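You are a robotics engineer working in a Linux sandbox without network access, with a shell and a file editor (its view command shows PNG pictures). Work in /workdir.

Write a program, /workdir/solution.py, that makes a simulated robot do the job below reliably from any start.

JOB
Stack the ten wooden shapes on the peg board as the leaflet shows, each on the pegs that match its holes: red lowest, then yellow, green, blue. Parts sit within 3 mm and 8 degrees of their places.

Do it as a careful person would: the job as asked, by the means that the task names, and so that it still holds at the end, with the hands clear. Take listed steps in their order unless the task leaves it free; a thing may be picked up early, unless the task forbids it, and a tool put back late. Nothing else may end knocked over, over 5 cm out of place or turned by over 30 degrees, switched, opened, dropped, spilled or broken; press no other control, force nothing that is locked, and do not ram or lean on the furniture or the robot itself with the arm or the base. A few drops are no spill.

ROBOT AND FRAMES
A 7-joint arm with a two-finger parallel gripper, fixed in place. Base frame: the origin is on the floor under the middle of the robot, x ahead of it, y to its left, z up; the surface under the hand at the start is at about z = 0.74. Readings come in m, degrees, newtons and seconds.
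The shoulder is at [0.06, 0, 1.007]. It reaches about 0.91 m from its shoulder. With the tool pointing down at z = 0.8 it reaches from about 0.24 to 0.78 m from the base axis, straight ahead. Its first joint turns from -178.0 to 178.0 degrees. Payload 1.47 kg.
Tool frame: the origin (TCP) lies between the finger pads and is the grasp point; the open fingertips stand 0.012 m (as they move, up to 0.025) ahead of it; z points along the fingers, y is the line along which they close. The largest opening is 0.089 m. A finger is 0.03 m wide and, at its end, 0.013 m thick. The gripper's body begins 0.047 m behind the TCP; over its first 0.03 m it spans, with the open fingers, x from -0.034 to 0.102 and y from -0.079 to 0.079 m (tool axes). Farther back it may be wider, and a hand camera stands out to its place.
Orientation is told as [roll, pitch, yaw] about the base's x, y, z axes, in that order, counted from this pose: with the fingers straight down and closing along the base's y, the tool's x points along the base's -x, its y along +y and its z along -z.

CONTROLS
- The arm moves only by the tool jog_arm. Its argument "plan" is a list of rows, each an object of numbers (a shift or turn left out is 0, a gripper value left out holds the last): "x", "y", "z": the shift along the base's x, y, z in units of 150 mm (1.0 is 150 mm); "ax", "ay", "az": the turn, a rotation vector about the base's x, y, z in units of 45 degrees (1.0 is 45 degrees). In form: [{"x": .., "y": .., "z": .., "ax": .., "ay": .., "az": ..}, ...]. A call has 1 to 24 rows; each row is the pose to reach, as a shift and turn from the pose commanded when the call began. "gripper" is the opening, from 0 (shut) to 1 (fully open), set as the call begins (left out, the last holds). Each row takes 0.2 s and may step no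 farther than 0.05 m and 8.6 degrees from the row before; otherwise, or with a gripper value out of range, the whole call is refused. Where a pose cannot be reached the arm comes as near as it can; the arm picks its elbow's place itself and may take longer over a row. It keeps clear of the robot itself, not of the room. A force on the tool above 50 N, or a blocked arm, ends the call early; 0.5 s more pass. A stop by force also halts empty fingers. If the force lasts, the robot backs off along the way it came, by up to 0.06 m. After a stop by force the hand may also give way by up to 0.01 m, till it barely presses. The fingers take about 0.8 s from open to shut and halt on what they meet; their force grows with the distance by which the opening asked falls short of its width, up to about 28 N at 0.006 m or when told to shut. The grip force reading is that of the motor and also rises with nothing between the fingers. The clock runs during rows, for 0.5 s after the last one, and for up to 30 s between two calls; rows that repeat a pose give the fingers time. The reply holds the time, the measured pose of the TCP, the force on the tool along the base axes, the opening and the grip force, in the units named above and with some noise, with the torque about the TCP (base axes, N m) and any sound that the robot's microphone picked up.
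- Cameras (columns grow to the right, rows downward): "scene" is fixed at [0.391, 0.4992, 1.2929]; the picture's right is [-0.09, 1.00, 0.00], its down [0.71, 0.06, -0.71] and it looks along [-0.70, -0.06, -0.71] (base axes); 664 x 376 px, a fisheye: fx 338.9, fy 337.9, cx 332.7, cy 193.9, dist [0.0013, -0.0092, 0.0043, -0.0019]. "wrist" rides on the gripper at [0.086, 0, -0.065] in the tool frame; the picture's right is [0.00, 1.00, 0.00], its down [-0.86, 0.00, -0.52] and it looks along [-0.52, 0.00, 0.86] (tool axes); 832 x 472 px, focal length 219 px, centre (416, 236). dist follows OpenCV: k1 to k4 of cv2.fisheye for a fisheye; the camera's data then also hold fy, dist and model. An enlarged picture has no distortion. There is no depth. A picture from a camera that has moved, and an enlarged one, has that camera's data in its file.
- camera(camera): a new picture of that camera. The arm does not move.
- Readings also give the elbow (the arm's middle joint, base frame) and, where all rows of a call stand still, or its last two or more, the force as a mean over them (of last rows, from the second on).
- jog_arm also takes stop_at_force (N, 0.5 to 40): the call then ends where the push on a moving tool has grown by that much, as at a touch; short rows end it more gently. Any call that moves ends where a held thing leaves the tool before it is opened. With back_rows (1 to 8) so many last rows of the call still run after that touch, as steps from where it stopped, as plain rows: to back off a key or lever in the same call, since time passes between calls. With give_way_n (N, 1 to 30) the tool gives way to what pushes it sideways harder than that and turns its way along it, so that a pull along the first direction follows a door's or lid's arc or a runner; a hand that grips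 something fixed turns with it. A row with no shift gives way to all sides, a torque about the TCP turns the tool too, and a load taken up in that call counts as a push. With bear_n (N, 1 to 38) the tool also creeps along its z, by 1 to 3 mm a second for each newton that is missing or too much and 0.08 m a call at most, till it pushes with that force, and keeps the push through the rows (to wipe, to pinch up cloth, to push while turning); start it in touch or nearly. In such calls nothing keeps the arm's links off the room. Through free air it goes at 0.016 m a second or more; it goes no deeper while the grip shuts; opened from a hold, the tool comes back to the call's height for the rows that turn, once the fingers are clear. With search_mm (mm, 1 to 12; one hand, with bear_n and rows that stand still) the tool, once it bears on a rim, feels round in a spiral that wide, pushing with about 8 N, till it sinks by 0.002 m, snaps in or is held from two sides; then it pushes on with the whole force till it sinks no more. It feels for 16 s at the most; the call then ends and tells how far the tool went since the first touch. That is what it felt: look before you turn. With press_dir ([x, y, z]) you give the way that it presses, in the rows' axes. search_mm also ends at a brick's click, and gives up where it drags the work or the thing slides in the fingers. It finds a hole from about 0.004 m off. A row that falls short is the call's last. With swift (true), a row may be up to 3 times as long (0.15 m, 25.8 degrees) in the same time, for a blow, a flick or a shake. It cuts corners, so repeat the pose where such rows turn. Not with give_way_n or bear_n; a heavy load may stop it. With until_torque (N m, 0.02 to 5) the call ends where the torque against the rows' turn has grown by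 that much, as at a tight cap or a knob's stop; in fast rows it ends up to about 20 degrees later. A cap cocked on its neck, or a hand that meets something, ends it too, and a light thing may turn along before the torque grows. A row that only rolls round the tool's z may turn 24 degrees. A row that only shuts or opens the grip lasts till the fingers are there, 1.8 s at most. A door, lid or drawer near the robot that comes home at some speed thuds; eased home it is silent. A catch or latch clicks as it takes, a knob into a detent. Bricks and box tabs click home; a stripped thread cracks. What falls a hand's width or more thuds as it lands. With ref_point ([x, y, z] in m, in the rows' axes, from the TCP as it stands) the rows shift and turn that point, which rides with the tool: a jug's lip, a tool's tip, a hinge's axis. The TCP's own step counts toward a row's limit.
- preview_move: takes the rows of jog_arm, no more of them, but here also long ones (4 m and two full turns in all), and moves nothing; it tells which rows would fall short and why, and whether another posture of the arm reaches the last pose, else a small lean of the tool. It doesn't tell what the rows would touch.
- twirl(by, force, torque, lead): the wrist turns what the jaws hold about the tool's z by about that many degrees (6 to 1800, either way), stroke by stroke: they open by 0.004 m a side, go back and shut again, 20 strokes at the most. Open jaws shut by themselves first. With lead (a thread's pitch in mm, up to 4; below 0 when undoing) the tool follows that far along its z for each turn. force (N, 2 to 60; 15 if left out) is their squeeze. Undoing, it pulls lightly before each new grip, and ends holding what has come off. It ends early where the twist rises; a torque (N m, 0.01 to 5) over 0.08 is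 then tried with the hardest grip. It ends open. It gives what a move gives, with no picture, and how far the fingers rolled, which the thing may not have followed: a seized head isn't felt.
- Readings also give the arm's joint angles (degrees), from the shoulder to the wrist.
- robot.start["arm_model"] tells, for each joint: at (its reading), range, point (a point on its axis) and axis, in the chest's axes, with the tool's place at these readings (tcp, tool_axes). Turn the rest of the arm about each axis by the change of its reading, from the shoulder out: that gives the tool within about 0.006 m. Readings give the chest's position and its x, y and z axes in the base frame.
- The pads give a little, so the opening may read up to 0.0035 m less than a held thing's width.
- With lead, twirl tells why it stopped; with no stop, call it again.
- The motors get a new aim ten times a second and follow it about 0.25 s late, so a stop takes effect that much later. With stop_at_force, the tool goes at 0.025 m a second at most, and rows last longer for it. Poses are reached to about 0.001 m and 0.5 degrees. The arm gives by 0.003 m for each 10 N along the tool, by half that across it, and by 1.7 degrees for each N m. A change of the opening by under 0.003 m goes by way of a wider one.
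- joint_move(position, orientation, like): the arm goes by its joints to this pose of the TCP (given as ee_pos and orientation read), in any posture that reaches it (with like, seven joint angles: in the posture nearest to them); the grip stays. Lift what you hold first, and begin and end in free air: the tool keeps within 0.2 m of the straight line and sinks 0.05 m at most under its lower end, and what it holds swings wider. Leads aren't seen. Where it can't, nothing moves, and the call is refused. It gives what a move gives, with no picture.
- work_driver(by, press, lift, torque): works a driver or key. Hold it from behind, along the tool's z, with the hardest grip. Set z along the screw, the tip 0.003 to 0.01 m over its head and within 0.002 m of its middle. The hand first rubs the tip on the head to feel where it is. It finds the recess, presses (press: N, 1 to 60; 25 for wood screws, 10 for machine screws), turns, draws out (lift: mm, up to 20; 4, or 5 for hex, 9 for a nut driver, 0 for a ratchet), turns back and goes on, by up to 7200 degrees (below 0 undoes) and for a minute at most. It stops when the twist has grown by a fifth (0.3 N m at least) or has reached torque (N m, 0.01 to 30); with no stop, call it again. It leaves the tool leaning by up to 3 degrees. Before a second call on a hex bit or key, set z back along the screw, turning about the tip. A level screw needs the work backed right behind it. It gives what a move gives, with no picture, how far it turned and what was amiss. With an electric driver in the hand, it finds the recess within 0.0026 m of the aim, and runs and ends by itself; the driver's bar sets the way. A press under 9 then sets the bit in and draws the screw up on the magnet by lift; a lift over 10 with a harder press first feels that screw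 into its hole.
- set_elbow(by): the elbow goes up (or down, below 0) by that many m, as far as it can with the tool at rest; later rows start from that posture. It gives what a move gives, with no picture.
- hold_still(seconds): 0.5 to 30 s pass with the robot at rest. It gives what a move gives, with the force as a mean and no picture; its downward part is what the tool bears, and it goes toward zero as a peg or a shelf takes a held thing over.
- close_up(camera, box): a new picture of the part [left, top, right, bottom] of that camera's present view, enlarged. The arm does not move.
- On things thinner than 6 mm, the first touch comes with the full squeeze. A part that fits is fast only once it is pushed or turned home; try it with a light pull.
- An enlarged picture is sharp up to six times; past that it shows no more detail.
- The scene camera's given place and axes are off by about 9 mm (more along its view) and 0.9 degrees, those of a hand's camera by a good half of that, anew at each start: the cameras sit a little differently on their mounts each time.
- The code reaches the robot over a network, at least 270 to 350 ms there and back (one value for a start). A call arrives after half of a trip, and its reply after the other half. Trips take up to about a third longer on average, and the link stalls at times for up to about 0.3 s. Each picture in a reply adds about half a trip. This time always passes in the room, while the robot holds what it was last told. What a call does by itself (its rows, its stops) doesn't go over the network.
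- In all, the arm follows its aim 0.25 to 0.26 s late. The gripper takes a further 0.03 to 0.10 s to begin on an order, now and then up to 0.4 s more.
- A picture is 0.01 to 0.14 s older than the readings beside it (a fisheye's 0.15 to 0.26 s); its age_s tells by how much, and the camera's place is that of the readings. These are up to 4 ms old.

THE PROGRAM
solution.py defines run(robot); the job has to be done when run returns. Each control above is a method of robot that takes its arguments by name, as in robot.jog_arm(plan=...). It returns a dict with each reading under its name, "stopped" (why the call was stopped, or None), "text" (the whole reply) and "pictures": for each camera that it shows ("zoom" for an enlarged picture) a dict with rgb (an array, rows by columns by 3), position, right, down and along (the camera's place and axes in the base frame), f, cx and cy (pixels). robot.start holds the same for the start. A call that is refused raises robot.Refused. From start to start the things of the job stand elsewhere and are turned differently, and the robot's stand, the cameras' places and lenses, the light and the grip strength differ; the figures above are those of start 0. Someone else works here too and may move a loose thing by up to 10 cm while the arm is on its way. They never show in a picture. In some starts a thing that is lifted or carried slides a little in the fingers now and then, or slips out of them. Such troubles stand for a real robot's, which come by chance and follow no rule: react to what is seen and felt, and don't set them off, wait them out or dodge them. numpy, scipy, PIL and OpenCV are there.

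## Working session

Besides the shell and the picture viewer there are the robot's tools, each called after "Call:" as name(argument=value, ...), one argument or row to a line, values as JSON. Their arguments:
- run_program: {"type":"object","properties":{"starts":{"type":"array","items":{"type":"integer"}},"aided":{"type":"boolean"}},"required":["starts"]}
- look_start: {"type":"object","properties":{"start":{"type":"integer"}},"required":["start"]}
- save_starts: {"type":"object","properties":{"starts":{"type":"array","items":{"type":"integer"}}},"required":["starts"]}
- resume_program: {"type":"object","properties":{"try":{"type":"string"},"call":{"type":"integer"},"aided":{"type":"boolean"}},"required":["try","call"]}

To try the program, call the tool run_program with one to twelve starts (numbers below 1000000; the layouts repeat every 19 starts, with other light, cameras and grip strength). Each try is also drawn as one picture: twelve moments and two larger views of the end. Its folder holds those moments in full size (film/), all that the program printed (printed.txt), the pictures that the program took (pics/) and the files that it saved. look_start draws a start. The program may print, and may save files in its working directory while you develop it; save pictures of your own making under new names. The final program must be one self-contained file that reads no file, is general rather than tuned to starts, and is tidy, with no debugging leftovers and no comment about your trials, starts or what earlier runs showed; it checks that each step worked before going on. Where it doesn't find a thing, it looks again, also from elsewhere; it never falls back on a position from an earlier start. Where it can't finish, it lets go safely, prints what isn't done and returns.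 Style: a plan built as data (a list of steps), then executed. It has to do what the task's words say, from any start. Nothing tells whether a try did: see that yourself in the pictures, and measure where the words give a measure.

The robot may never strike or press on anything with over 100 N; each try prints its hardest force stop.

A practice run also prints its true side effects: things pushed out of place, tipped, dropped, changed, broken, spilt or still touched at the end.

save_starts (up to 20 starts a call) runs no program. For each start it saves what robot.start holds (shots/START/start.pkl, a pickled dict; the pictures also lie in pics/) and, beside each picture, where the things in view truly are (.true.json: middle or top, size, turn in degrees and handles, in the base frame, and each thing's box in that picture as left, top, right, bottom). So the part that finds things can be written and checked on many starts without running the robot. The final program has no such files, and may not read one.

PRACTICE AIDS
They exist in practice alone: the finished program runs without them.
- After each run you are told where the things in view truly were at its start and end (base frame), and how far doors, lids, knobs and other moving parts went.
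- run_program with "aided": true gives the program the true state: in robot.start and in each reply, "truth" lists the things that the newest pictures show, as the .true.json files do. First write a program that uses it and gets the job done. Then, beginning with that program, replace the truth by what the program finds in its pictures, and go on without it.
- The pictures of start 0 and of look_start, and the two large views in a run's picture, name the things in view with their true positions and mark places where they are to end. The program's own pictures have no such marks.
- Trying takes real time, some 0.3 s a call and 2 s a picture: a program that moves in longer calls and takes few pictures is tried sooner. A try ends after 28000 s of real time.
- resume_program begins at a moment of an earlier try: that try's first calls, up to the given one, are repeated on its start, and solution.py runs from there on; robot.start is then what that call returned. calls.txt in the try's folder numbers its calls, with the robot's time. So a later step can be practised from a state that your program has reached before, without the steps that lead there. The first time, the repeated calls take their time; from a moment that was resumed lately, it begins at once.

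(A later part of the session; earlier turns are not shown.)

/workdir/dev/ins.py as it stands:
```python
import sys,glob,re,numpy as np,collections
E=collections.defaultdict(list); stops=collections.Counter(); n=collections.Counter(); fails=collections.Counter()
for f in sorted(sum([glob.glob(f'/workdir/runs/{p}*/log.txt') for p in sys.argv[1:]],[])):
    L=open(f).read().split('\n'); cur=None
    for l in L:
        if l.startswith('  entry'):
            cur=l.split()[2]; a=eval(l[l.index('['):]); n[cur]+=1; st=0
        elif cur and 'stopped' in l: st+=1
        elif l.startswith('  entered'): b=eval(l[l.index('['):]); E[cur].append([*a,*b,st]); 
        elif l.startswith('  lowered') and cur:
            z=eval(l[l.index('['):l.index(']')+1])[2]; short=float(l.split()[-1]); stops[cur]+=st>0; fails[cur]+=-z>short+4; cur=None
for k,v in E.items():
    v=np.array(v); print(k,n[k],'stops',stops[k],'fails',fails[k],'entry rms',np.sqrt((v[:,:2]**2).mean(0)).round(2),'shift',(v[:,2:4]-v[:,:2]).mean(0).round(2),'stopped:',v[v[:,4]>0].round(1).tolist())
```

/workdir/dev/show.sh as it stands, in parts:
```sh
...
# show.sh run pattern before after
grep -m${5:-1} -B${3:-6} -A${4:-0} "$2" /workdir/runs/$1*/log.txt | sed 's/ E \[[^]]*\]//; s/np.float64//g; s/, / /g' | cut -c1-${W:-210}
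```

View /workdir/dev/a.png

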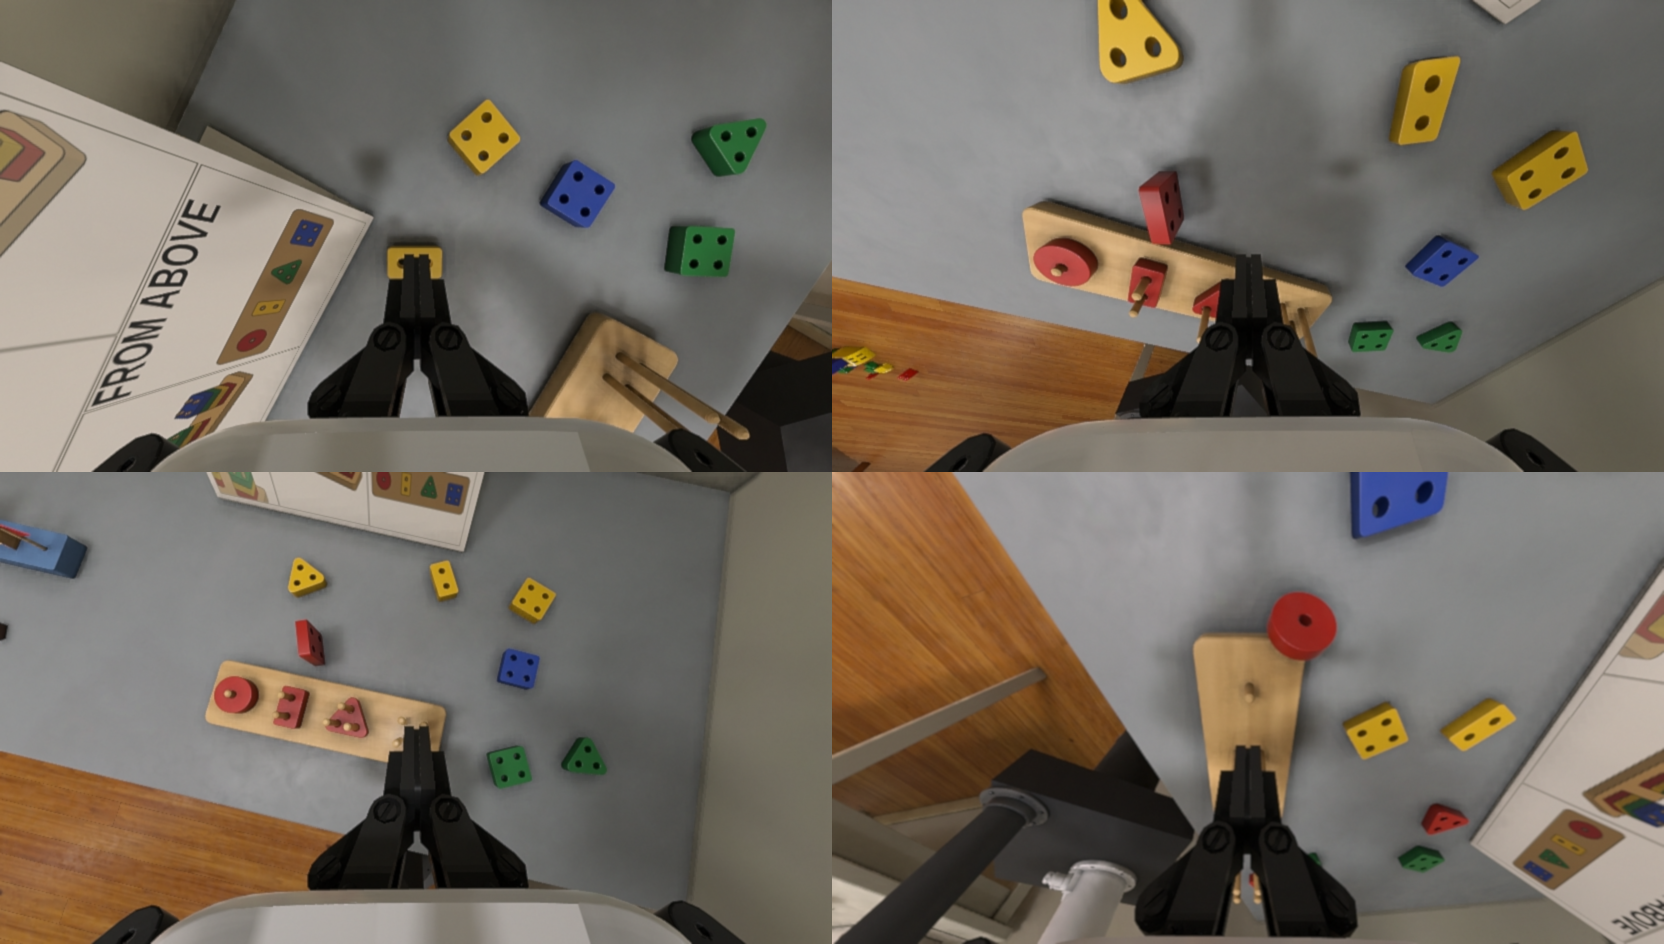

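```bash
cd /workdir && f() { sed 's/ E \[[^]]*\]//; s/np.float64//g; s/, / /g' | cut -c1-230; }; grep -B7 -A3 "(None)" runs/013_start32/log.txt | f; for s in 32 34 37; do echo == $s; grep -B3 -A4 "did not get there (stopped" runs/013_start$s/log.txt | f; done; grep -h "untangle" runs/013*/log.txt | f; grep -c "elbow now" runs/013*/log.txt; python3 dev/ins.py 013
```

```text
   jog 614.6 1 {'stop_at_force': 6} <[12.8 586.7 867.8] [179.7 0.1 59.1]> err [-0.1 -1.3 0.6] 0.4 F [-0.3 -0.4 -0.2] w 0.052 J [84 29 13 95 -8 57 40]  
   jog 615.6 1 {'stop_at_force': 6} <[12.9 587.9 864.0] [-179.8 0.1 58.5]> err [-0.0 -0.1 0.8] 0.4 F [0.1 -0.7 -0.3] w 0.052 J [84 29 13 95 -7 56 41]  
  entry blue square [-0.1784 -0.0238]
   jog 617.9 7 {'stop_at_force': 10} <[12.4 587.8 858.0] [-179.9 0.2 58.6]> err [-0.5 -0.1 6.8] 0.2 F [-0.5 -2.8 2.4] w 0.052 J [84 30 13 96 -7 56 41] stopped in row 7: the force on the tool changed by as much as was asked; the co
   jog 619.5 4 {'stop_at_force': 10} <[12.4 587.7 857.9] [-179.9 0.1 58.6]> err [-0.0 -0.1 6.7] 0.1 F [0.0 -6.7 9.9] w 0.052 J [84 30 13 96 -8 56 41]  
  lowered blue square [-0.5918 -0.3428 -23.6697] 0.7
   jog 620.8 2 {} <[12.8 586.9 878.0] [-179.9 0.1 58.6]> err [0.4 -0.8 -7.0] 0.0 F [0.3 -0.8 -0.6] w 0.052 J [84 28 13 95 -7 58 40]  
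SETBACK blue square the arm did not get there (None)
   jog 621.8 1 {} <[12.7 588.4 885.5] [-179.8 0.1 58.6]> err [-0.1 1.5 0.5] 0.1 F [-0.6 0.2 0.0] w 0.052 J [84 28 13 94 -7 59 40]  
   jog 622.9 1 {} <[13.4 589.1 884.6] [-179.8 0.1 59.1]> err [0.5 1.1 -0.4] 0.3 F [0.5 0.1 -0.3] w 0.052 J [83 28 13 94 -7 59 40]  
  held blue square <[13.3 588.8 860.5] [0.0 0.4 -31.2]> s=0.99 [0.98 1.0] in hand <[-0.3 0.1 24.1] [-179.9 -0.2 90.3]> change [1.0913 -0.7563 -0.1525] 0.3
== 32
   jog 445.4 1 {} <[338.3 369.7 885.0] [-179.8 0.0 92.0]> err [0.4 -0.2 0.0] 0.2 F [-0.1 -0.7 0.2] w 0.0701 J [51 5 2 126 0 50 -39]  
   jog 450.2 5 {'stop_at_force': 6} <[337.4 369.2 784.9] [-179.8 0.1 92.0]> err [-0.5 -0.7 -2.4] 0.2 F [0.2 0.3 -0.5] w 0.0701 J [54 16 -1 130 1 34 -40]  
   jog 452.0 5 {'stop_at_force': 6} <[338.3 368.3 774.0] [-179.6 0.1 92.0]> err [0.4 -1.6 8.7] 0.4 F [-0.3 -0.6 1.9] w 0.0701 J [54 18 -1 130 1 32 -40] stopped in row 5: the force on the tool changed by as much as was asked; the c
SETBACK yellow square the arm did not get there (stopped in row 5: the force on the tool changed by as much as was asked; the commanded pose now lies on the row's line as far along as the tool got)
   jog 454.5 8 {} <[337.3 369.3 885.9] [-179.8 0.0 92.0]> err [-1.0 1.0 0.9] 0.2 F [-0.3 -0.4 1.0] w 0.0701 J [53 4 0 126 0 50 -39]  
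  see ['ys 0.88 0.279,0.331' 'gs 0.86 0.512,0.336']
   jog 457.0 2 {} <[279.9 328.9 887.5] [179.5 0.1 102.4]> err [0.4 -2.2 2.5] 0.5 F [0.3 -0.6 -0.3] w 0.0701 J [54 -8 2 140 0 48 -46]  
  see ['ys 0.89 0.279,0.331' 'gs 0.85 0.511,0.335']
== 34
   jog 143.2 1 {} <[402.6 225.3 884.5] [179.9 0.1 33.6]> err [0.3 -0.0 -0.2] 0.2 F [0.4 0.1 -0.4] w 0.0704 J [62 -5 -29 137 -4 48 3]  
   jog 148.0 5 {'stop_at_force': 6} <[402.0 225.4 786.5] [179.9 0.1 33.5]> err [-0.3 0.1 -0.5] 0.3 F [-0.1 0.5 0.0] w 0.0704 J [66 10 -32 141 10 31 -7]  
   jog 149.9 5 {'stop_at_force': 6} <[402.5 225.6 774.2] [179.8 0.1 33.5]> err [0.2 0.3 9.2] 0.3 F [-0.4 0.0 0.7] w 0.0704 J [65 12 -30 141 12 29 -9] stopped in row 5: the force on the tool changed by as much as was asked; the com
SETBACK red triangle the arm did not get there (stopped in row 5: the force on the tool changed by as much as was asked; the commanded pose now lies on the row's line as far along as the tool got)
   jog 152.4 8 {} <[403.5 225.8 884.7] [179.9 0.0 33.5]> err [1.0 0.2 -0.0] 0.1 F [-0.1 0.0 1.0] w 0.0704 J [65 -5 -32 137 -4 48 3]  
  see ['rt 0.93 0.426,0.166' 'yo 0.90 0.373,0.392' 'bs 0.89 0.321,0.463' 'gt 0.87 0.304,0.138']
   jog 155.9 2 {} <[430.4 162.2 884.3] [-179.5 -0.1 40.3]> err [0.2 0.4 -0.4] 0.5 F [0.1 -0.3 -0.1] w 0.0704 J [60 -7 -37 138 -5 48 -13]  
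  see ['rt 0.91 0.426,0.167' 'yo 0.90 0.373,0.393' 'gs 0.88 0.397,0.097']
== 37
   jog 272.7 1 {} <[139.8 644.2 885.2] [179.8 0.1 135.0]> err [-0.1 -0.0 -0.3] 0.2 F [0.2 0.0 -0.4] w 0.0696 J [74 40 14 74 -10 67 -47]  
   jog 277.5 5 {'stop_at_force': 6} <[139.6 644.0 787.1] [179.8 0.1 135.0]> err [-0.3 -0.2 -0.7] 0.2 F [-0.9 -0.8 -0.7] w 0.0696 J [74 47 13 79 -12 55 -46]  
   jog 279.6 5 {'stop_at_force': 6} <[139.7 645.3 774.3] [179.3 0.1 134.8]> err [-0.2 1.1 8.5] 0.7 F [-0.8 -0.5 1.9] w 0.0696 J [74 49 13 79 -12 53 -45] stopped in row 5: the force on the tool changed by as much as was asked; the 
SETBACK red square the arm did not get there (stopped in row 5: the force on the tool changed by as much as was asked; the commanded pose now lies on the row's line as far along as the tool got)
   jog 282.1 8 {} <[141.2 644.4 884.6] [179.5 0.1 134.8]> err [1.5 -0.9 -0.9] 0.2 F [0.1 0.5 -0.4] w 0.0696 J [73 40 15 74 -11 66 -46]  
  see ['rs 0.86 0.196,0.662']
   jog 287.4 13 {} <[195.3 660.6 884.5] [-179.6 0.0 -132.7]> err [-0.6 -1.2 -1.0] 0.5 F [-0.1 -0.7 -0.7] w 0.0696 J [62 51 30 61 -24 74 -138]  
  see ['rs 0.89 0.196,0.661' 'yt 0.88 0.327,0.578' 'bs 0.84 0.504,0.503']
   untangle <[236.1 435.8 989.8] [180.0 0.0 68.0]> <[235.5 435.8 989.6] [180.0 0.2 67.8]> [30.7 -0.8 37.1 113.9 0.5 66.9 -0.1] None
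   untangle <[236.1 435.8 989.8] [180.0 0.0 68.0]> <[235.6 435.8 989.7] [180.0 0.2 67.8]> [30.6 -0.8 37.2 113.9 0.5 67.0 -0.1] None
   untangle <[236.1 435.8 989.8] [180.0 0.0 68.0]> <[235.6 435.8 989.7] [180.0 0.2 67.8]> [30.6 -0.8 37.2 113.9 0.5 67.0 -0.1] None
   untangle <[236.1 435.8 989.8] [180.0 0.0 68.0]> <[235.6 435.8 989.7] [180.0 0.2 67.8]> [30.6 -0.8 37.2 113.9 0.5 67.0 -0.1] None
   untangle <[236.1 435.8 989.8] [180.0 0.0 68.0]> <[235.6 435.8 989.7] [180.0 0.2 67.8]> [30.6 -0.8 37.2 113.9 0.5 67.0 -0.1] None
   untangle <[236.1 435.8 989.8] [180.0 0.0 68.0]> <[235.6 436.1 990.2] [179.9 0.0 68.1]> [31.2 -0.9 36.7 113.9 0.5 66.8 -0.5] None
   untangle <[236.1 435.8 989.8] [180.0 0.0 68.0]> <[235.7 436.0 990.1] [179.9 0.0 68.1]> [31.2 -0.9 36.7 113.9 0.5 66.8 -0.5] None
   untangle <[236.1 435.8 989.8] [180.0 0.0 68.0]> <[235.7 436.0 990.1] [179.9 0.0 68.1]> [31.2 -0.9 36.7 113.9 0.5 66.8 -0.5] None
   untangle <[236.1 435.8 989.8] [180.0 0.0 68.0]> <[235.7 436.0 990.1] [179.9 0.0 68.1]> [31.2 -0.9 36.7 113.9 0.5 66.8 -0.5] None
   untangle <[236.1 435.8 989.8] [180.0 0.0 68.0]> <[235.7 436.0 990.1] [179.9 0.0 68.1]> [31.2 -0.9 36.7 113.9 0.5 66.8 -0.5] None
   untangle <[236.1 435.8 989.8] [180.0 0.0 68.0]> <[236.3 435.8 989.4] [-179.8 -0.1 67.9]> [27.9 -1.0 39.8 114.1 0.9 66.6 -0.6] None
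   untangle <[236.1 435.8 989.8] [180.0 0.0 68.0]> <[236.3 435.8 989.5] [-179.8 -0.1 67.9]> [27.9 -1.0 39.8 114.1 0.9 66.6 -0.6] None
   untangle <[236.1 435.8 989.8] [180.0 0.0 68.0]> <[236.3 435.8 989.5] [-179.8 -0.1 67.9]> [27.9 -1.0 39.7 114.1 0.9 66.6 -0.6] None
   untangle <[236.1 435.8 989.8] [180.0 0.0 68.0]> <[236.3 435.8 989.6] [-179.8 -0.1 67.9]> [27.9 -1.0 39.7 114.1 0.9 66.6 -0.6] None
   untangle <[236.1 435.8 989.8] [180.0 0.0 68.0]> <[236.3 435.8 989.6] [-179.8 -0.1 67.9]> [27.9 -1.0 39.7 114.0 0.9 66.6 -0.6] None
   untangle <[309.2 398.5 989.8] [180.0 0.0 58.0]> <[309.0 398.2 989.5] [179.7 0.0 58.0]> [89.6 -0.9 -31.3 114.1 -0.9 66.7 0.7] None
   untangle <[309.2 398.5 989.8] [180.0 0.0 58.0]> <[309.0 398.2 989.7] [179.7 0.0 58.0]> [89.6 -0.9 -31.3 114.1 -0.9 66.7 0.7] None
   untangle <[309.2 398.5 989.8] [180.0 0.0 58.0]> <[309.0 398.2 989.7] [179.7 0.0 58.0]> [89.6 -0.9 -31.3 114.1 -0.9 66.7 0.7] None
   untangle <[309.2 398.5 989.8] [180.0 0.0 58.0]> <[309.0 398.2 989.7] [179.7 0.0 58.0]> [89.6 -0.9 -31.3 114.1 -0.9 66.7 0.7] None
   untangle <[309.2 398.5 989.8] [180.0 0.0 58.0]> <[309.0 398.2 989.7] [179.7 0.0 58.0]> [89.6 -0.9 -31.3 114.1 -0.9 66.7 0.7] None
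   untangle <[309.2 398.5 989.8] [180.0 0.0 58.0]> <[309.4 398.2 989.7] [-179.9 -0.3 58.0]> [97.6 -1.3 -39.3 114.3 -0.8 66.4 0.6] None
   untangle <[309.2 398.5 989.8] [180.0 0.0 58.0]> <[309.4 398.2 989.8] [-179.9 -0.3 58.0]> [97.6 -1.3 -39.3 114.3 -0.8 66.4 0.6] None
   untangle <[309.2 398.5 989.8] [180.0 0.0 58.0]> <[309.4 398.2 989.8] [-179.9 -0.3 58.0]> [97.6 -1.3 -39.3 114.3 -0.8 66.4 0.6] None
   untangle <[309.2 398.5 989.8] [180.0 0.0 58.0]> <[309.4 398.2 989.8] [-179.9 -0.3 58.0]> [97.6 -1.3 -39.3 114.3 -0.8 66.4 0.6] None
   untangle <[309.2 398.5 989.8] [180.0 0.0 58.0]> <[309.4 398.2 989.8] [-179.9 -0.3 58.0]> [97.6 -1.3 -39.3 114.3 -0.8 66.4 0.6] None
   untangle <[309.2 398.5 989.8] [180.0 0.0 58.0]> <[309.5 398.4 989.9] [179.7 0.0 57.8]> [99.7 -1.0 -41.3 114.0 -1.1 66.7 1.0] None
   untangle <[309.2 398.5 989.8] [180.0 0.0 58.0]> <[309.5 398.5 990.0] [179.7 0.0 57.8]> [99.7 -1.0 -41.3 114.0 -1.1 66.7 1.1] None
   untangle <[309.2 398.5 989.8] [180.0 0.0 58.0]> <[309.5 398.5 990.0] [179.7 0.0 57.8]> [99.7 -1.0 -41.3 114.0 -1.1 66.7 1.1] None
   untangle <[309.2 398.5 989.8] [180.0 0.0 58.0]> <[309.5 398.5 990.0] [179.7 0.0 57.8]> [99.7 -1.0 -41.3 114.0 -1.1 66.7 1.1] None
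   untangle <[309.2 398.5 989.8] [180.0 0.0 58.0]> <[309.5 398.5 990.0] [179.7 0.0 57.8]> [99.7 -1.0 -41.3 114.0 -1.1 66.7 1.1] None
   untangle <[309.2 398.5 989.8] [180.0 0.0 58.0]> <[309.4 398.4 989.9] [-179.9 -0.2 58.2]> [95.4 -1.2 -37.2 114.2 -0.6 66.5 0.2] None
   untangle <[309.2 398.5 989.8] [180.0 0.0 58.0]> <[309.4 398.4 990.1] [-179.9 -0.2 58.2]> [95.4 -1.2 -37.2 114.2 -0.6 66.5 0.2] None
   untangle <[309.2 398.5 989.8] [180.0 0.0 58.0]> <[309.4 398.4 990.1] [-179.9 -0.2 58.2]> [95.4 -1.2 -37.2 114.2 -0.6 66.5 0.2] None
   untangle <[309.2 398.5 989.8] [180.0 0.0 58.0]> <[309.4 398.4 990.1] [-179.9 -0.2 58.2]> [95.4 -1.2 -37.2 114.2 -0.6 66.5 0.2] None
   untangle <[309.2 398.5 989.8] [180.0 0.0 58.0]> <[309.4 398.4 990.1] [-179.9 -0.2 58.2]> [95.4 -1.2 -37.2 114.2 -0.6 66.5 0.2] None
   untangle <[309.2 398.5 989.8] [180.0 0.0 58.0]> <[309.0 398.1 989.8] [-179.9 -0.1 58.0]> [85.6 -1.0 -27.5 114.2 -0.4 66.6 0.3] None
   untangle <[309.2 398.5 989.8] [180.0 0.0 58.0]> <[309.0 398.1 989.5] [179.9 0.0 57.9]> [-84.9 1.0 143.1 114.1 -0.8 66.7 0.7] None
   untangle <[309.2 398.5 989.8] [180.0 0.0 58.0]> <[308.9 398.2 989.7] [179.8 0.0 58.1]> [-16.7 -2.9 73.6 114.1 2.8 66.7 -2.3] None
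   untangle <[309.2 398.5 989.8] [180.0 0.0 58.0]> <[309.0 397.7 990.0] [179.8 0.0 58.1]> [22.3 -1.1 35.5 114.2 0.5 66.7 -0.5] None
   untangle <[309.2 398.5 989.8] [180.0 0.0 58.0]> <[309.1 397.6 990.1] [179.8 0.0 58.0]> [22.3 -1.1 35.5 114.1 0.5 66.7 -0.5] None
   untangle <[309.2 398.5 989.8] [180.0 0.0 58.0]> <[309.1 397.6 990.1] [179.8 0.0 58.0]> [22.3 -1.1 35.5 114.1 0.5 66.7 -0.5] None
   untangle <[309.2 398.5 989.8] [180.0 0.0 58.0]> <[309.3 398.2 989.8] [-179.9 0.2 58.0]> [-86.0 0.8 144.1 113.9 -0.4 66.9 0.3] None
   untangle <[309.2 398.5 989.8] [180.0 0.0 58.0]> <[309.8 398.3 989.6] [-179.9 0.2 58.1]> [-16.7 -2.0 73.8 113.8 2.2 67.0 -1.9] None
   untangle <[309.2 398.5 989.8] [180.0 0.0 58.0]> <[309.8 398.6 990.1] [179.9 -0.2 58.1]> [28.6 -0.9 29.2 114.1 0.3 66.5 -0.4] None
   untangle <[309.2 398.5 989.8] [180.0 0.0 58.0]> <[309.2 398.0 989.8] [-179.8 0.0 57.8]> [-77.8 1.1 135.9 114.1 -0.6 66.7 0.6] None
   untangle <[309.2 398.5 989.8] [180.0 0.0 58.0]> <[308.9 398.3 989.9] [180.0 -0.1 57.9]> [-5.9 -1.9 63.2 114.1 1.8 66.7 -1.3] None
   untangle <[309.2 398.5 989.8] [180.0 0.0 58.0]> <[309.0 398.2 990.2] [180.0 -0.1 57.9]> [20.4 -1.1 37.3 114.1 0.7 66.7 -0.4] None
   untangle <[309.2 398.5 989.8] [180.0 0.0 58.0]> <[309.0 398.2 990.3] [180.0 -0.1 57.9]> [20.4 -1.1 37.3 114.1 0.7 66.7 -0.4] None
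   untangle <[309.2 398.5 989.8] [180.0 0.0 58.0]> <[309.1 398.2 990.3] [180.0 -0.1 57.8]> [20.4 -1.1 37.3 114.1 0.7 66.7 -0.4] None
   untangle <[309.2 398.5 989.8] [180.0 0.0 58.0]> <[309.6 398.1 989.8] [-179.9 -0.1 58.1]> [-82.5 1.1 140.6 114.1 -0.6 66.6 0.3] None
   untangle <[309.2 398.5 989.8] [180.0 0.0 58.0]> <[309.6 398.0 989.4] [179.9 -0.1 58.1]> [-15.9 -2.9 72.7 114.2 2.9 66.6 -2.5] None
   untangle <[309.2 398.5 989.8] [180.0 0.0 58.0]> <[309.3 398.9 990.0] [179.9 -0.1 58.1]> [26.8 -0.9 31.0 114.0 0.4 66.7 -0.4] None
   untangle <[309.2 398.5 989.8] [180.0 0.0 58.0]> <[309.3 398.8 990.0] [179.9 -0.1 58.1]> [26.8 -0.9 31.1 114.0 0.4 66.7 -0.4] None
   untangle <[309.2 398.5 989.8] [180.0 0.0 58.0]> <[309.3 398.8 990.0] [179.9 -0.1 58.1]> [26.8 -0.9 31.1 114.0 0.4 66.7 -0.4] None
   untangle <[309.2 398.5 989.8] [180.0 0.0 58.0]> <[309.2 398.0 989.3] [179.8 -0.1 58.1]> [-84.7 1.1 143.0 114.3 -0.9 66.5 0.6] None
   untangle <[309.2 398.5 989.8] [180.0 0.0 58.0]> <[308.8 398.0 989.3] [-179.9 -0.1 58.0]> [-10.7 -2.3 67.8 114.2 2.4 66.6 -1.9] None
   untangle <[309.2 398.5 989.8] [180.0 0.0 58.0]> <[309.2 398.2 990.0] [-179.9 0.0 58.0]> [22.7 -1.0 35.0 114.1 0.7 66.7 -0.6] None
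   untangle <[309.2 398.5 989.8] [180.0 0.0 58.0]> <[309.2 398.1 990.0] [-179.9 0.0 58.0]> [22.7 -1.0 35.0 114.1 0.7 66.7 -0.6] None
   untangle <[309.2 398.5 989.8] [180.0 0.0 58.0]> <[309.2 398.1 990.0] [-179.9 0.0 58.0]> [22.7 -1.0 35.0 114.1 0.7 66.7 -0.6] None
   untangle <[309.2 398.5 989.8] [180.0 0.0 58.0]> <[309.2 398.5 989.6] [180.0 -0.1 57.9]> [-84.3 1.0 142.5 114.1 -0.6 66.6 0.6] None
   untangle <[309.2 398.5 989.8] [180.0 0.0 58.0]> <[308.9 398.4 989.9] [180.0 0.2 57.9]> [-15.4 -2.1 72.5 113.8 2.3 67.0 -1.7] None
   untangle <[309.2 398.5 989.8] [180.0 0.0 58.0]> <[309.0 398.5 989.7] [179.9 -0.1 58.0]> [11.2 -1.2 46.4 114.1 0.8 66.6 -0.7] None
   untangle <[309.2 398.5 989.8] [180.0 0.0 58.0]> <[309.0 398.4 989.8] [179.9 -0.1 58.0]> [11.2 -1.2 46.4 114.1 0.8 66.6 -0.7] None
   untangle <[309.2 398.5 989.8] [180.0 0.0 58.0]> <[309.0 398.4 989.8] [179.9 -0.1 58.0]> [11.2 -1.2 46.4 114.1 0.8 66.6 -0.7] None
   untangle <[309.2 398.5 989.8] [180.0 0.0 58.0]> <[308.9 398.3 989.8] [-179.9 0.0 58.2]> [-83.5 1.0 141.7 114.1 -0.6 66.7 0.2] None
   untangle <[309.2 398.5 989.8] [180.0 0.0 58.0]> <[309.3 398.2 989.8] [-179.9 0.1 57.8]> [-12.6 -2.0 69.7 113.9 2.2 66.9 -1.6] None
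   untangle <[309.2 398.5 989.8] [180.0 0.0 58.0]> <[309.3 398.2 990.2] [179.8 -0.2 57.8]> [11.3 -1.4 46.3 114.2 0.9 66.5 -0.5] None
   untangle <[309.2 398.5 989.8] [180.0 0.0 58.0]> <[309.3 398.2 990.3] [179.8 -0.2 57.7]> [11.3 -1.4 46.3 114.2 0.9 66.5 -0.5] None
   untangle <[309.2 398.5 989.8] [180.0 0.0 58.0]> <[309.3 398.2 990.3] [179.8 -0.2 57.7]> [11.3 -1.4 46.3 114.2 0.9 66.5 -0.5] None
   untangle <[309.2 398.5 989.8] [180.0 0.0 58.0]> <[309.0 398.2 989.9] [179.9 0.4 58.0]> [-83.2 0.7 141.4 113.7 -0.5 67.2 0.4] None
   untangle <[309.2 398.5 989.8] [180.0 0.0 58.0]> <[309.5 398.7 990.0] [-179.9 -0.1 58.1]> [-11.6 -2.2 68.6 114.0 2.4 66.6 -2.0] None
   untangle <[309.2 398.5 989.8] [180.0 0.0 58.0]> <[309.4 398.0 990.2] [-179.8 -0.1 58.1]> [14.4 -1.2 43.2 114.1 1.1 66.7 -1.0] None
   untangle <[309.2 398.5 989.8] [180.0 0.0 58.0]> <[309.4 398.1 990.3] [-179.9 -0.1 58.1]> [14.4 -1.2 43.2 114.1 1.1 66.7 -1.0] None
   untangle <[309.2 398.5 989.8] [180.0 0.0 58.0]> <[309.4 398.1 990.3] [-179.9 -0.1 58.1]> [14.4 -1.2 43.2 114.1 1.1 66.7 -1.0] None
   untangle <[309.2 398.5 989.8] [180.0 0.0 58.0]> <[309.1 397.9 989.6] [179.9 -0.1 57.9]> [-81.3 1.2 139.6 114.2 -0.9 66.6 0.8] None
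   untangle <[309.2 398.5 989.8] [180.0 0.0 58.0]> <[309.5 397.7 989.3] [-179.9 0.2 58.0]> [-13.2 -2.0 70.3 113.9 2.1 66.9 -1.7] None
   untangle <[309.2 398.5 989.8] [180.0 0.0 58.0]> <[309.2 398.4 989.6] [-179.9 0.1 58.0]> [32.6 -0.7 25.2 113.9 0.5 66.9 -0.4] None
   untangle <[309.2 398.5 989.8] [180.0 0.0 58.0]> <[309.5 398.4 989.7] [179.8 -0.1 58.2]> [-78.7 1.1 137.1 114.1 -1.0 66.6 0.5] None
   untangle <[309.2 398.5 989.8] [180.0 0.0 58.0]> <[309.6 398.7 990.1] [180.0 0.1 57.8]> [-15.7 -2.1 72.8 113.7 2.1 67.1 -1.5] None
   untangle <[309.2 398.5 989.8] [180.0 0.0 58.0]> <[309.7 398.8 989.9] [-179.9 0.2 57.8]> [14.6 -0.8 43.1 113.7 0.6 67.0 -0.4] None
   untangle <[309.2 398.5 989.8] [180.0 0.0 58.0]> <[309.8 398.7 989.7] [-179.9 0.2 57.8]> [14.6 -0.8 43.1 113.8 0.6 67.0 -0.4] None
   untangle <[309.2 398.5 989.8] [180.0 0.0 58.0]> <[309.8 398.7 989.7] [-179.9 0.2 57.8]> [14.6 -0.8 43.1 113.8 0.6 67.0 -0.4] None
   untangle <[309.2 398.5 989.8] [180.0 0.0 58.0]> <[309.4 398.8 989.8] [179.9 0.0 58.1]> [-80.9 0.9 139.1 113.9 -0.7 66.7 0.4] None
   untangle <[309.2 398.5 989.8] [180.0 0.0 58.0]> <[309.9 398.0 990.5] [180.0 0.0 58.0]> [-14.9 -2.5 71.8 113.9 2.6 67.0 -2.2] None
   untangle <[309.2 398.5 989.8] [180.0 0.0 58.0]> <[309.3 398.6 990.7] [-179.9 0.1 58.0]> [29.7 -0.7 28.1 113.7 0.4 67.1 -0.4] None
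   untangle <[309.2 398.5 989.8] [180.0 0.0 58.0]> <[309.0 399.0 989.4] [179.8 0.1 57.9]> [-77.4 0.9 135.8 113.9 -0.9 66.8 0.8] None
   untangle <[309.2 398.5 989.8] [180.0 0.0 58.0]> <[309.3 398.8 989.6] [179.9 -0.2 58.0]> [-9.9 -2.2 67.0 114.2 2.1 66.5 -1.6] None
   untangle <[309.2 398.5 989.8] [180.0 0.0 58.0]> <[308.9 399.2 989.7] [179.9 -0.1 58.0]> [26.8 -0.9 31.1 114.1 0.4 66.5 -0.3] None
   untangle <[309.2 398.5 989.8] [180.0 0.0 58.0]> <[308.9 399.2 989.9] [179.9 -0.1 58.0]> [26.7 -0.9 31.1 114.1 0.4 66.6 -0.3] None
   untangle <[309.2 398.5 989.8] [180.0 0.0 58.0]> <[308.9 399.2 989.9] [179.9 -0.1 58.0]> [26.7 -0.9 31.1 114.1 0.4 66.5 -0.3] None
   untangle <[309.2 398.5 989.8] [180.0 0.0 58.0]> <[309.3 398.6 989.6] [179.9 0.0 58.1]> [-88.5 0.8 146.7 114.0 -0.6 66.7 0.3] None
   untangle <[309.2 398.5 989.8] [180.0 0.0 58.0]> <[309.0 398.3 989.5] [179.9 0.1 57.8]> [-17.9 -2.9 74.8 114.0 2.9 66.8 -2.1] None
   untangle <[309.2 398.5 989.8] [180.0 0.0 58.0]> <[308.5 399.1 989.9] [180.0 0.1 57.8]> [10.8 -0.9 47.0 113.9 0.7 66.9 -0.3] None
   untangle <[309.2 398.5 989.8] [180.0 0.0 58.0]> <[308.6 399.1 989.8] [180.0 0.1 57.8]> [10.8 -0.9 47.0 113.9 0.7 66.9 -0.3] None
   untangle <[309.2 398.5 989.8] [180.0 0.0 58.0]> <[308.6 399.1 989.9] [180.0 0.1 57.8]> [10.8 -0.9 47.0 113.9 0.7 66.9 -0.3] None
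   untangle <[309.2 398.5 989.8] [180.0 0.0 58.0]> <[308.9 398.7 989.0] [-179.9 0.2 58.1]> [-81.9 0.7 140.0 113.8 -0.4 67.0 0.2] None
   untangle <[309.2 398.5 989.8] [180.0 0.0 58.0]> <[308.8 398.9 989.2] [179.9 0.0 58.1]> [-11.9 -1.9 69.3 114.0 1.9 66.8 -1.4] None
   untangle <[309.2 398.5 989.8] [180.0 0.0 58.0]> <[308.7 398.7 989.3] [179.9 0.0 58.1]> [9.2 -1.2 48.5 114.1 0.9 66.6 -0.7] None
   untangle <[309.2 398.5 989.8] [180.0 0.0 58.0]> <[308.7 398.7 989.3] [179.9 0.0 58.1]> [9.2 -1.2 48.5 114.1 0.9 66.6 -0.7] None
   untangle <[309.2 398.5 989.8] [180.0 0.0 58.0]> <[308.7 398.7 989.4] [179.9 0.0 58.1]> [9.2 -1.2 48.5 114.1 0.9 66.7 -0.7] None
   untangle <[309.2 398.5 989.8] [180.0 0.0 58.0]> <[308.9 399.2 990.0] [-179.9 0.0 57.9]> [-83.9 0.9 142.1 113.9 -0.5 66.7 0.5] None
   untangle <[309.2 398.5 989.8] [180.0 0.0 58.0]> <[308.8 399.0 989.3] [180.0 0.2 58.0]> [-15.9 -1.7 73.2 113.7 1.8 67.0 -1.3] None
   untangle <[309.2 398.5 989.8] [180.0 0.0 58.0]> <[308.8 398.6 989.3] [179.9 -0.1 58.0]> [9.9 -1.2 47.8 114.2 0.9 66.5 -0.6] None
   untangle <[309.2 398.5 989.8] [180.0 0.0 58.0]> <[308.9 398.5 989.4] [179.9 -0.1 57.9]> [9.9 -1.2 47.8 114.2 0.9 66.5 -0.6] None
   untangle <[309.2 398.5 989.8] [180.0 0.0 58.0]> <[308.9 398.5 989.4] [179.9 -0.1 57.9]> [9.9 -1.2 47.8 114.2 0.9 66.6 -0.6] None
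   untangle <[309.2 398.5 989.8] [180.0 0.0 58.0]> <[309.1 398.7 989.4] [-179.9 0.0 58.1]> [-87.3 0.9 145.4 114.0 -0.4 66.7 0.2] None
   untangle <[309.2 398.5 989.8] [180.0 0.0 58.0]> <[308.8 399.0 990.0] [-179.9 0.1 58.2]> [-15.9 -2.3 73.0 113.9 2.5 66.9 -2.2] None
   untangle <[309.2 398.5 989.8] [180.0 0.0 58.0]> <[308.5 398.6 989.2] [179.9 -0.3 58.2]> [14.5 -1.3 43.2 114.4 0.9 66.3 -0.9] None
   untangle <[309.2 398.5 989.8] [180.0 0.0 58.0]> <[308.6 398.6 989.3] [179.9 -0.3 58.2]> [14.5 -1.3 43.2 114.4 0.9 66.3 -0.9] None
   untangle <[309.2 398.5 989.8] [180.0 0.0 58.0]> <[308.6 398.6 989.3] [179.9 -0.3 58.2]> [14.5 -1.3 43.2 114.4 0.9 66.3 -0.8] None
   untangle <[309.2 398.5 989.8] [180.0 0.0 58.0]> <[308.9 398.9 989.2] [179.7 0.1 57.9]> [-82.8 0.8 141.1 113.9 -0.8 66.8 0.7] None
   untangle <[309.2 398.5 989.8] [180.0 0.0 58.0]> <[309.2 398.6 989.6] [-179.9 0.1 58.0]> [-13.8 -2.0 71.0 113.9 2.2 66.8 -1.8] None
   untangle <[309.2 398.5 989.8] [180.0 0.0 58.0]> <[308.8 398.5 989.8] [179.9 -0.2 58.0]> [22.7 -1.1 35.1 114.3 0.6 66.4 -0.5] None
   untangle <[309.2 398.5 989.8] [180.0 0.0 58.0]> <[308.8 398.5 989.9] [179.9 -0.3 58.0]> [22.7 -1.2 35.1 114.3 0.6 66.4 -0.5] None
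   untangle <[309.2 398.5 989.8] [180.0 0.0 58.0]> <[308.8 398.5 989.9] [179.9 -0.3 58.0]> [22.7 -1.2 35.1 114.3 0.6 66.4 -0.5] None
   untangle <[309.2 398.5 989.8] [180.0 0.0 58.0]> <[309.1 399.1 989.2] [179.8 0.1 58.0]> [-83.4 0.7 141.8 113.8 -0.7 66.9 0.6] None
   untangle <[309.2 398.5 989.8] [180.0 0.0 58.0]> <[308.6 399.3 989.3] [179.8 0.2 58.1]> [-15.4 -1.9 72.9 113.8 1.7 67.0 -1.3] None
   untangle <[309.2 398.5 989.8] [180.0 0.0 58.0]> <[309.0 398.8 990.0] [-179.8 -0.1 58.0]> [18.9 -1.0 38.7 114.0 0.9 66.7 -0.8] None
   untangle <[309.2 398.5 989.8] [180.0 0.0 58.0]> <[309.1 398.8 990.1] [-179.8 -0.1 58.0]> [18.9 -1.0 38.7 114.0 0.9 66.7 -0.8] None
   untangle <[309.2 398.5 989.8] [180.0 0.0 58.0]> <[309.0 398.8 990.1] [-179.8 -0.1 58.0]> [18.9 -1.0 38.7 114.0 0.9 66.7 -0.8] None
   untangle <[309.2 398.5 989.8] [180.0 0.0 58.0]> <[309.2 398.6 988.9] [179.9 0.2 57.9]> [-81.3 0.7 139.5 113.9 -0.6 66.8 0.5] None
   untangle <[309.2 398.5 989.8] [180.0 0.0 58.0]> <[309.0 398.7 989.7] [-179.9 -0.2 58.0]> [-17.3 -3.3 74.0 114.2 3.6 66.5 -2.8] None
   untangle <[309.2 398.5 989.8] [180.0 0.0 58.0]> <[309.0 399.2 990.2] [-179.9 -0.1 58.0]> [18.9 -1.0 38.9 114.1 0.9 66.6 -0.6] None
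   untangle <[309.2 398.5 989.8] [180.0 0.0 58.0]> <[309.0 399.2 989.3] [-179.9 -0.2 58.0]> [18.9 -1.0 38.9 114.2 0.8 66.4 -0.6] None
   untangle <[309.2 398.5 989.8] [180.0 0.0 58.0]> <[309.0 399.2 989.3] [-179.9 -0.1 58.0]> [18.9 -1.0 38.9 114.2 0.8 66.5 -0.6] None
   untangle <[309.2 398.5 989.8] [180.0 0.0 58.0]> <[308.8 398.4 988.6] [179.9 0.3 57.9]> [-81.6 0.7 139.9 113.9 -0.7 67.0 0.7] None
   untangle <[309.2 398.5 989.8] [180.0 0.0 58.0]> <[308.8 398.7 989.4] [-179.8 0.1 58.0]> [-14.4 -2.1 71.5 114.0 2.3 66.8 -1.7] None
   untangle <[309.2 398.5 989.8] [180.0 0.0 58.0]> <[308.7 399.0 989.7] [179.9 -0.3 58.0]> [21.8 -1.1 36.0 114.2 0.6 66.4 -0.4] None
   untangle <[309.2 398.5 989.8] [180.0 0.0 58.0]> <[308.8 399.0 989.9] [179.9 -0.3 58.0]> [21.8 -1.1 36.1 114.2 0.6 66.4 -0.4] None
   untangle <[309.2 398.5 989.8] [180.0 0.0 58.0]> <[308.7 399.0 989.9] [179.9 -0.3 58.0]> [21.8 -1.1 36.1 114.2 0.6 66.4 -0.4] None
   untangle <[309.2 398.5 989.8] [180.0 0.0 58.0]> <[309.0 398.9 989.8] [-179.9 0.1 58.0]> [-83.1 0.8 141.3 113.9 -0.4 66.8 0.3] None
   untangle <[309.2 398.5 989.8] [180.0 0.0 58.0]> <[308.8 398.1 989.6] [180.0 -0.2 58.0]> [-15.8 -3.3 72.5 114.3 3.5 66.5 -2.7] None
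   untangle <[309.2 398.5 989.8] [180.0 0.0 58.0]> <[308.6 398.5 989.2] [180.0 -0.2 58.1]> [9.7 -1.3 47.9 114.3 1.1 66.4 -0.9] None
   untangle <[309.2 398.5 989.8] [180.0 0.0 58.0]> <[308.7 398.5 989.4] [180.0 -0.2 58.1]> [9.7 -1.3 47.9 114.3 1.1 66.4 -0.9] None
   untangle <[309.2 398.5 989.8] [180.0 0.0 58.0]> <[308.7 398.5 989.4] [180.0 -0.2 58.1]> [9.7 -1.3 47.9 114.3 1.1 66.4 -0.9] None
   untangle <[309.2 398.5 989.8] [180.0 0.0 58.0]> <[309.0 398.1 989.1] [-179.8 0.0 58.1]> [-79.4 1.1 137.6 114.2 -0.5 66.7 0.3] None
   untangle <[309.2 398.5 989.8] [180.0 0.0 58.0]> <[308.4 398.7 989.6] [180.0 -0.1 57.9]> [-9.3 -2.1 66.6 114.1 2.2 66.6 -1.5] None
   untangle <[309.2 398.5 989.8] [180.0 0.0 58.0]> <[309.1 398.8 989.3] [180.0 -0.1 57.9]> [19.9 -1.0 37.9 114.1 0.7 66.6 -0.4] None
   untangle <[309.2 398.5 989.8] [180.0 0.0 58.0]> <[308.9 398.9 989.3] [180.0 -0.1 57.9]> [19.9 -1.0 37.9 114.1 0.7 66.6 -0.4] None
   untangle <[309.2 398.5 989.8] [180.0 0.0 58.0]> <[308.9 398.9 989.3] [180.0 -0.1 57.9]> [19.9 -1.0 37.9 114.1 0.7 66.6 -0.4] None
   untangle <[309.2 398.5 989.8] [180.0 0.0 58.0]> <[308.4 398.9 989.3] [179.8 -0.1 57.8]> [-82.7 1.0 141.1 114.2 -0.9 66.6 1.0] None
   untangle <[309.2 398.5 989.8] [180.0 0.0 58.0]> <[309.3 398.8 989.4] [179.8 0.1 57.8]> [-12.8 -1.9 70.2 113.9 1.7 66.8 -1.2] None
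   untangle <[309.2 398.5 989.8] [180.0 0.0 58.0]> <[309.0 399.3 989.1] [179.9 0.1 57.9]> [25.8 -0.6 32.2 113.8 0.2 66.8 0.0] None
   untangle <[309.2 398.5 989.8] [180.0 0.0 58.0]> <[309.0 399.3 989.3] [179.9 0.1 57.9]> [25.8 -0.6 32.2 113.8 0.2 66.8 0.0] None
   untangle <[309.2 398.5 989.8] [180.0 0.0 58.0]> <[309.1 399.3 989.4] [179.9 0.1 57.9]> [25.8 -0.6 32.2 113.8 0.2 66.8 0.0] None
   untangle <[309.2 398.5 989.8] [180.0 0.0 58.0]> <[308.7 398.4 989.2] [-179.9 -0.1 57.7]> [-83.9 1.0 142.1 114.2 -0.6 66.5 0.7] None
   untangle <[309.2 398.5 989.8] [180.0 0.0 58.0]> <[308.6 398.3 989.3] [-179.9 0.3 57.9]> [-13.8 -1.8 71.1 113.9 2.0 67.0 -1.4] None
   untangle <[309.2 398.5 989.8] [180.0 0.0 58.0]> <[308.7 398.8 989.4] [-179.9 0.2 58.1]> [15.1 -0.7 42.7 113.8 0.6 66.9 -0.5] None
   untangle <[309.2 398.5 989.8] [180.0 0.0 58.0]> <[308.8 398.8 989.4] [-179.9 0.2 58.0]> [15.1 -0.7 42.7 113.8 0.7 66.9 -0.5] None
   untangle <[309.2 398.5 989.8] [180.0 0.0 58.0]> <[308.8 398.8 989.5] [-179.9 0.2 58.0]> [15.1 -0.7 42.7 113.8 0.7 66.9 -0.5] None
   untangle <[309.2 398.5 989.8] [180.0 0.0 58.0]> <[309.5 398.5 989.8] [179.8 0.1 58.1]> [-82.1 0.8 140.3 113.9 -0.8 66.9 0.5] None
   untangle <[309.2 398.5 989.8] [180.0 0.0 58.0]> <[309.1 398.5 989.5] [180.0 -0.1 58.2]> [-9.9 -2.1 67.1 114.1 2.0 66.6 -1.8] None
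   untangle <[309.2 398.5 989.8] [180.0 0.0 58.0]> <[309.6 398.4 990.1] [180.0 -0.1 58.1]> [21.8 -1.0 35.9 114.0 0.6 66.7 -0.7] None
   untangle <[309.2 398.5 989.8] [180.0 0.0 58.0]> <[309.6 398.4 990.2] [180.0 -0.1 58.1]> [21.8 -1.0 35.9 114.0 0.6 66.7 -0.7] None
   untangle <[309.2 398.5 989.8] [180.0 0.0 58.0]> <[309.6 398.4 990.2] [180.0 -0.1 58.1]> [21.8 -1.0 35.9 114.0 0.6 66.7 -0.7] None
   untangle <[309.2 398.5 989.8] [180.0 0.0 58.0]> <[309.7 398.6 989.2] [179.9 0.1 58.1]> [-84.1 0.7 142.2 113.9 -0.5 66.8 0.3] None
   untangle <[309.2 398.5 989.8] [180.0 0.0 58.0]> <[309.4 398.5 989.4] [179.8 0.1 58.1]> [-16.3 -2.1 73.4 113.9 2.0 66.9 -1.7] None
   untangle <[309.2 398.5 989.8] [180.0 0.0 58.0]> <[309.5 398.5 989.6] [-179.7 -0.1 58.1]> [25.7 -0.9 31.9 114.1 0.8 66.5 -0.8] None
   untangle <[309.2 398.5 989.8] [180.0 0.0 58.0]> <[309.6 398.5 989.7] [-179.7 -0.2 58.1]> [25.7 -1.0 31.9 114.1 0.8 66.5 -0.8] None
   untangle <[309.2 398.5 989.8] [180.0 0.0 58.0]> <[309.6 398.5 989.7] [-179.7 -0.2 58.1]> [25.7 -1.0 31.9 114.1 0.8 66.5 -0.8] None
   untangle <[309.2 398.5 989.8] [180.0 0.0 58.0]> <[309.7 398.4 989.7] [180.0 0.0 58.1]> [-83.8 0.9 142.0 114.0 -0.6 66.8 0.3] None
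   untangle <[309.2 398.5 989.8] [180.0 0.0 58.0]> <[310.1 398.4 989.6] [-179.9 0.2 58.2]> [-16.4 -1.9 73.5 113.7 2.0 67.0 -1.8] None
   untangle <[309.2 398.5 989.8] [180.0 0.0 58.0]> <[309.8 398.5 990.0] [-179.9 0.1 58.2]> [14.9 -0.9 42.8 113.8 0.8 66.9 -0.8] None
   untangle <[309.2 398.5 989.8] [180.0 0.0 58.0]> <[309.8 398.5 990.0] [-179.9 0.1 58.1]> [14.9 -0.9 42.8 113.8 0.8 66.9 -0.8] None
   untangle <[309.2 398.5 989.8] [180.0 0.0 58.0]> <[309.8 398.5 990.0] [-179.9 0.1 58.1]> [14.9 -0.9 42.8 113.8 0.8 66.9 -0.8] None
runs/013_start31/log.txt:1
runs/013_start32/log.txt:2
runs/013_start33/log.txt:1
runs/013_start34/log.txt:1
runs/013_start35/log.txt:6
runs/013_start36/log.txt:1
runs/013_start37/log.txt:1
runs/013_start41/log.txt:2
runs/013_start47/log.txt:1
runs/013_start48/log.txt:32
circle 10 stops 2 fails 1 entry rms [0.72 0.79] shift [ 0.24 -0.12] stopped: [[0.6, 1.8, 0.2, 0.4, 1.0]]
oblong 20 stops 5 fails 2 entry rms [0.66 0.72] shift [-0.03 -0.02] stopped: [[0.4, 1.6, 0.4, 1.4, 1.0], [0.7, 0.2, 0.5, 0.8, 1.0], [-0.1, 0.7, 0.8, 0.0, 1.0]]
triangle 32 stops 4 fails 4 entry rms [0.64 0.55] shift [0.11 0.15] stopped: []
square 40 stops 6 fails 4 entry rms [1.17 0.65] shift [0.19 0.19] stopped: [[-1.4, -1.2, -1.4, -0.6, 1.0], [0.5, -0.2, 0.6, -0.3, 1.0]]
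```

```bash
cd /workdir && f() { sed 's/ J \[[^]]*\] E \[[^]]*\]//; s/np.float64//g; s/, / /g' | cut -c1-200; }; grep -m1 -B22 "slipped" runs/013_start35/log.txt | f
```

```text
   jog 59.8 1 {'gripper': 0.7820224719101123} <[193.3 673.2 884.5] [180.0 0.2 82.1]> err [0.2 0.3 -0.2] 0.2 F [-0.2 0.1 -0.1] w 0.0701  
   jog 61.1 2 {} <[192.6 673.0 884.8] [180.0 0.2 90.4]> err [-0.6 0.5 0.0] 0.3 F [0.4 -0.7 -0.2] w 0.0701  
   jog 65.9 5 {'stop_at_force': 6} <[192.6 672.5 788.7] [180.0 0.2 90.4]> err [-0.6 -0.0 1.6] 0.3 F [-0.4 0.5 0.8] w 0.0701  
   jog 67.8 5 {'stop_at_force': 6} <[193.3 671.9 764.7] [180.0 0.2 90.4]> err [0.1 -0.6 -0.4] 0.3 F [-1.0 0.5 -0.4] w 0.0701  
   jog 69.7 1 {'gripper': 0.0} <[193.2 672.2 765.6] [179.9 0.1 90.3]> err [-0.0 -0.1 0.6] 0.3 F [-0.1 0.4 2.0] w 0.0516  
   jog 72.3 8 {} <[193.0 673.1 884.5] [179.9 0.2 90.4]> err [-0.2 0.8 -0.3] 0.3 F [-0.7 0.6 0.3] w 0.0516  
   jog 75.2 5 {} <[91.4 525.6 885.2] [180.0 0.2 120.1]> err [0.9 -0.3 0.4] 0.2 F [0.1 -0.3 0.4] w 0.0516  
  held red circle <[90.4 526.2 859.1] [-0.1 0.0 30.1]> s=0.96 [0.94 1.0] in hand <[1.1 -0.6 26.1] [-179.9 -0.0 90.0]> change [1.1263 -0.6036 0.7345] 0.1
  board wood board <[155.0 416.0 739.8] [-0.0 0.0 -59.9]> s=0.73 [1.0 0.73] moved <[1.4 0.5 0.0] [-0.0 -0.0 -0.0]> [(1.73) (1.73)]
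  place <[92.8 524.3 787.9] [180.0 0.1 120.1]> 0.0007 0.026
   jog 78.5 1 {} <[93.3 524.5 883.8] [180.0 0.2 120.1]> err [0.5 0.2 -1.0] 0.1 F [-0.2 0.4 -0.2] w 0.0516  
   jog 81.6 3 {'stop_at_force': 6} <[92.8 522.7 828.6] [180.0 0.2 120.1]> err [-0.0 -1.6 -0.3] 0.1 F [-0.2 0.5 -0.5] w 0.0512  
   jog 82.6 1 {'stop_at_force': 6} <[92.3 524.6 825.4] [180.0 0.2 120.1]> err [-0.5 0.3 0.5] 0.1 F [-0.1 0.5 0.1] w 0.0512  
   jog 83.9 1 {'stop_at_force': 6} <[93.1 524.5 820.8] [179.9 -0.3 120.1]> err [0.3 0.2 -0.1] 0.4 F [-0.4 -0.5 -0.5] w 0.0512  
   jog 85.0 1 {'stop_at_force': 6} <[93.0 525.0 817.7] [180.0 0.2 120.1]> err [0.2 0.7 0.8] 0.1 F [-0.3 -0.5 -0.6] w 0.0512  
  entry red circle [0.4514 0.4873]
   jog 87.2 7 {'stop_at_force': 10} <[93.1 525.7 802.9] [180.0 0.2 120.1]> err [0.1 0.7 -2.0] 0.0 F [-0.5 -0.2 -0.5] w 0.0512  
  entered red circle [1.0286 0.924]
   jog 88.9 4 {'stop_at_force': 10} <[93.1 525.7 795.4] [180.0 0.2 120.1]> err [0.1 0.5 6.8] 0.0 F [-0.6 -1.3 0.0] w 0.0512 stopped in row 4: the force on the tool changed by as much as was asked; the
   jog 90.4 2 {'stop_at_force': 10} <[93.1 525.9 795.4] [180.0 0.2 120.1]> err [0.0 0.2 6.8] 0.0 F [-0.7 0.0 -0.2] w 0.0512 stopped in row 2: the force on the tool changed by as much as was asked; the
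  lowered red circle [1.2127 1.0238 -7.5313] 0.7
   jog 92.7 6 {} <[91.8 525.8 878.7] [179.9 0.0 120.1]> err [-1.3 -0.1 -6.1] 0.2 F [-0.1 0.0 0.3] w 0.0001 stopped in row 6: the held thing left the tool; the commanded pose is now the measured one 
SETBACK red circle it slipped out of the fingers
```

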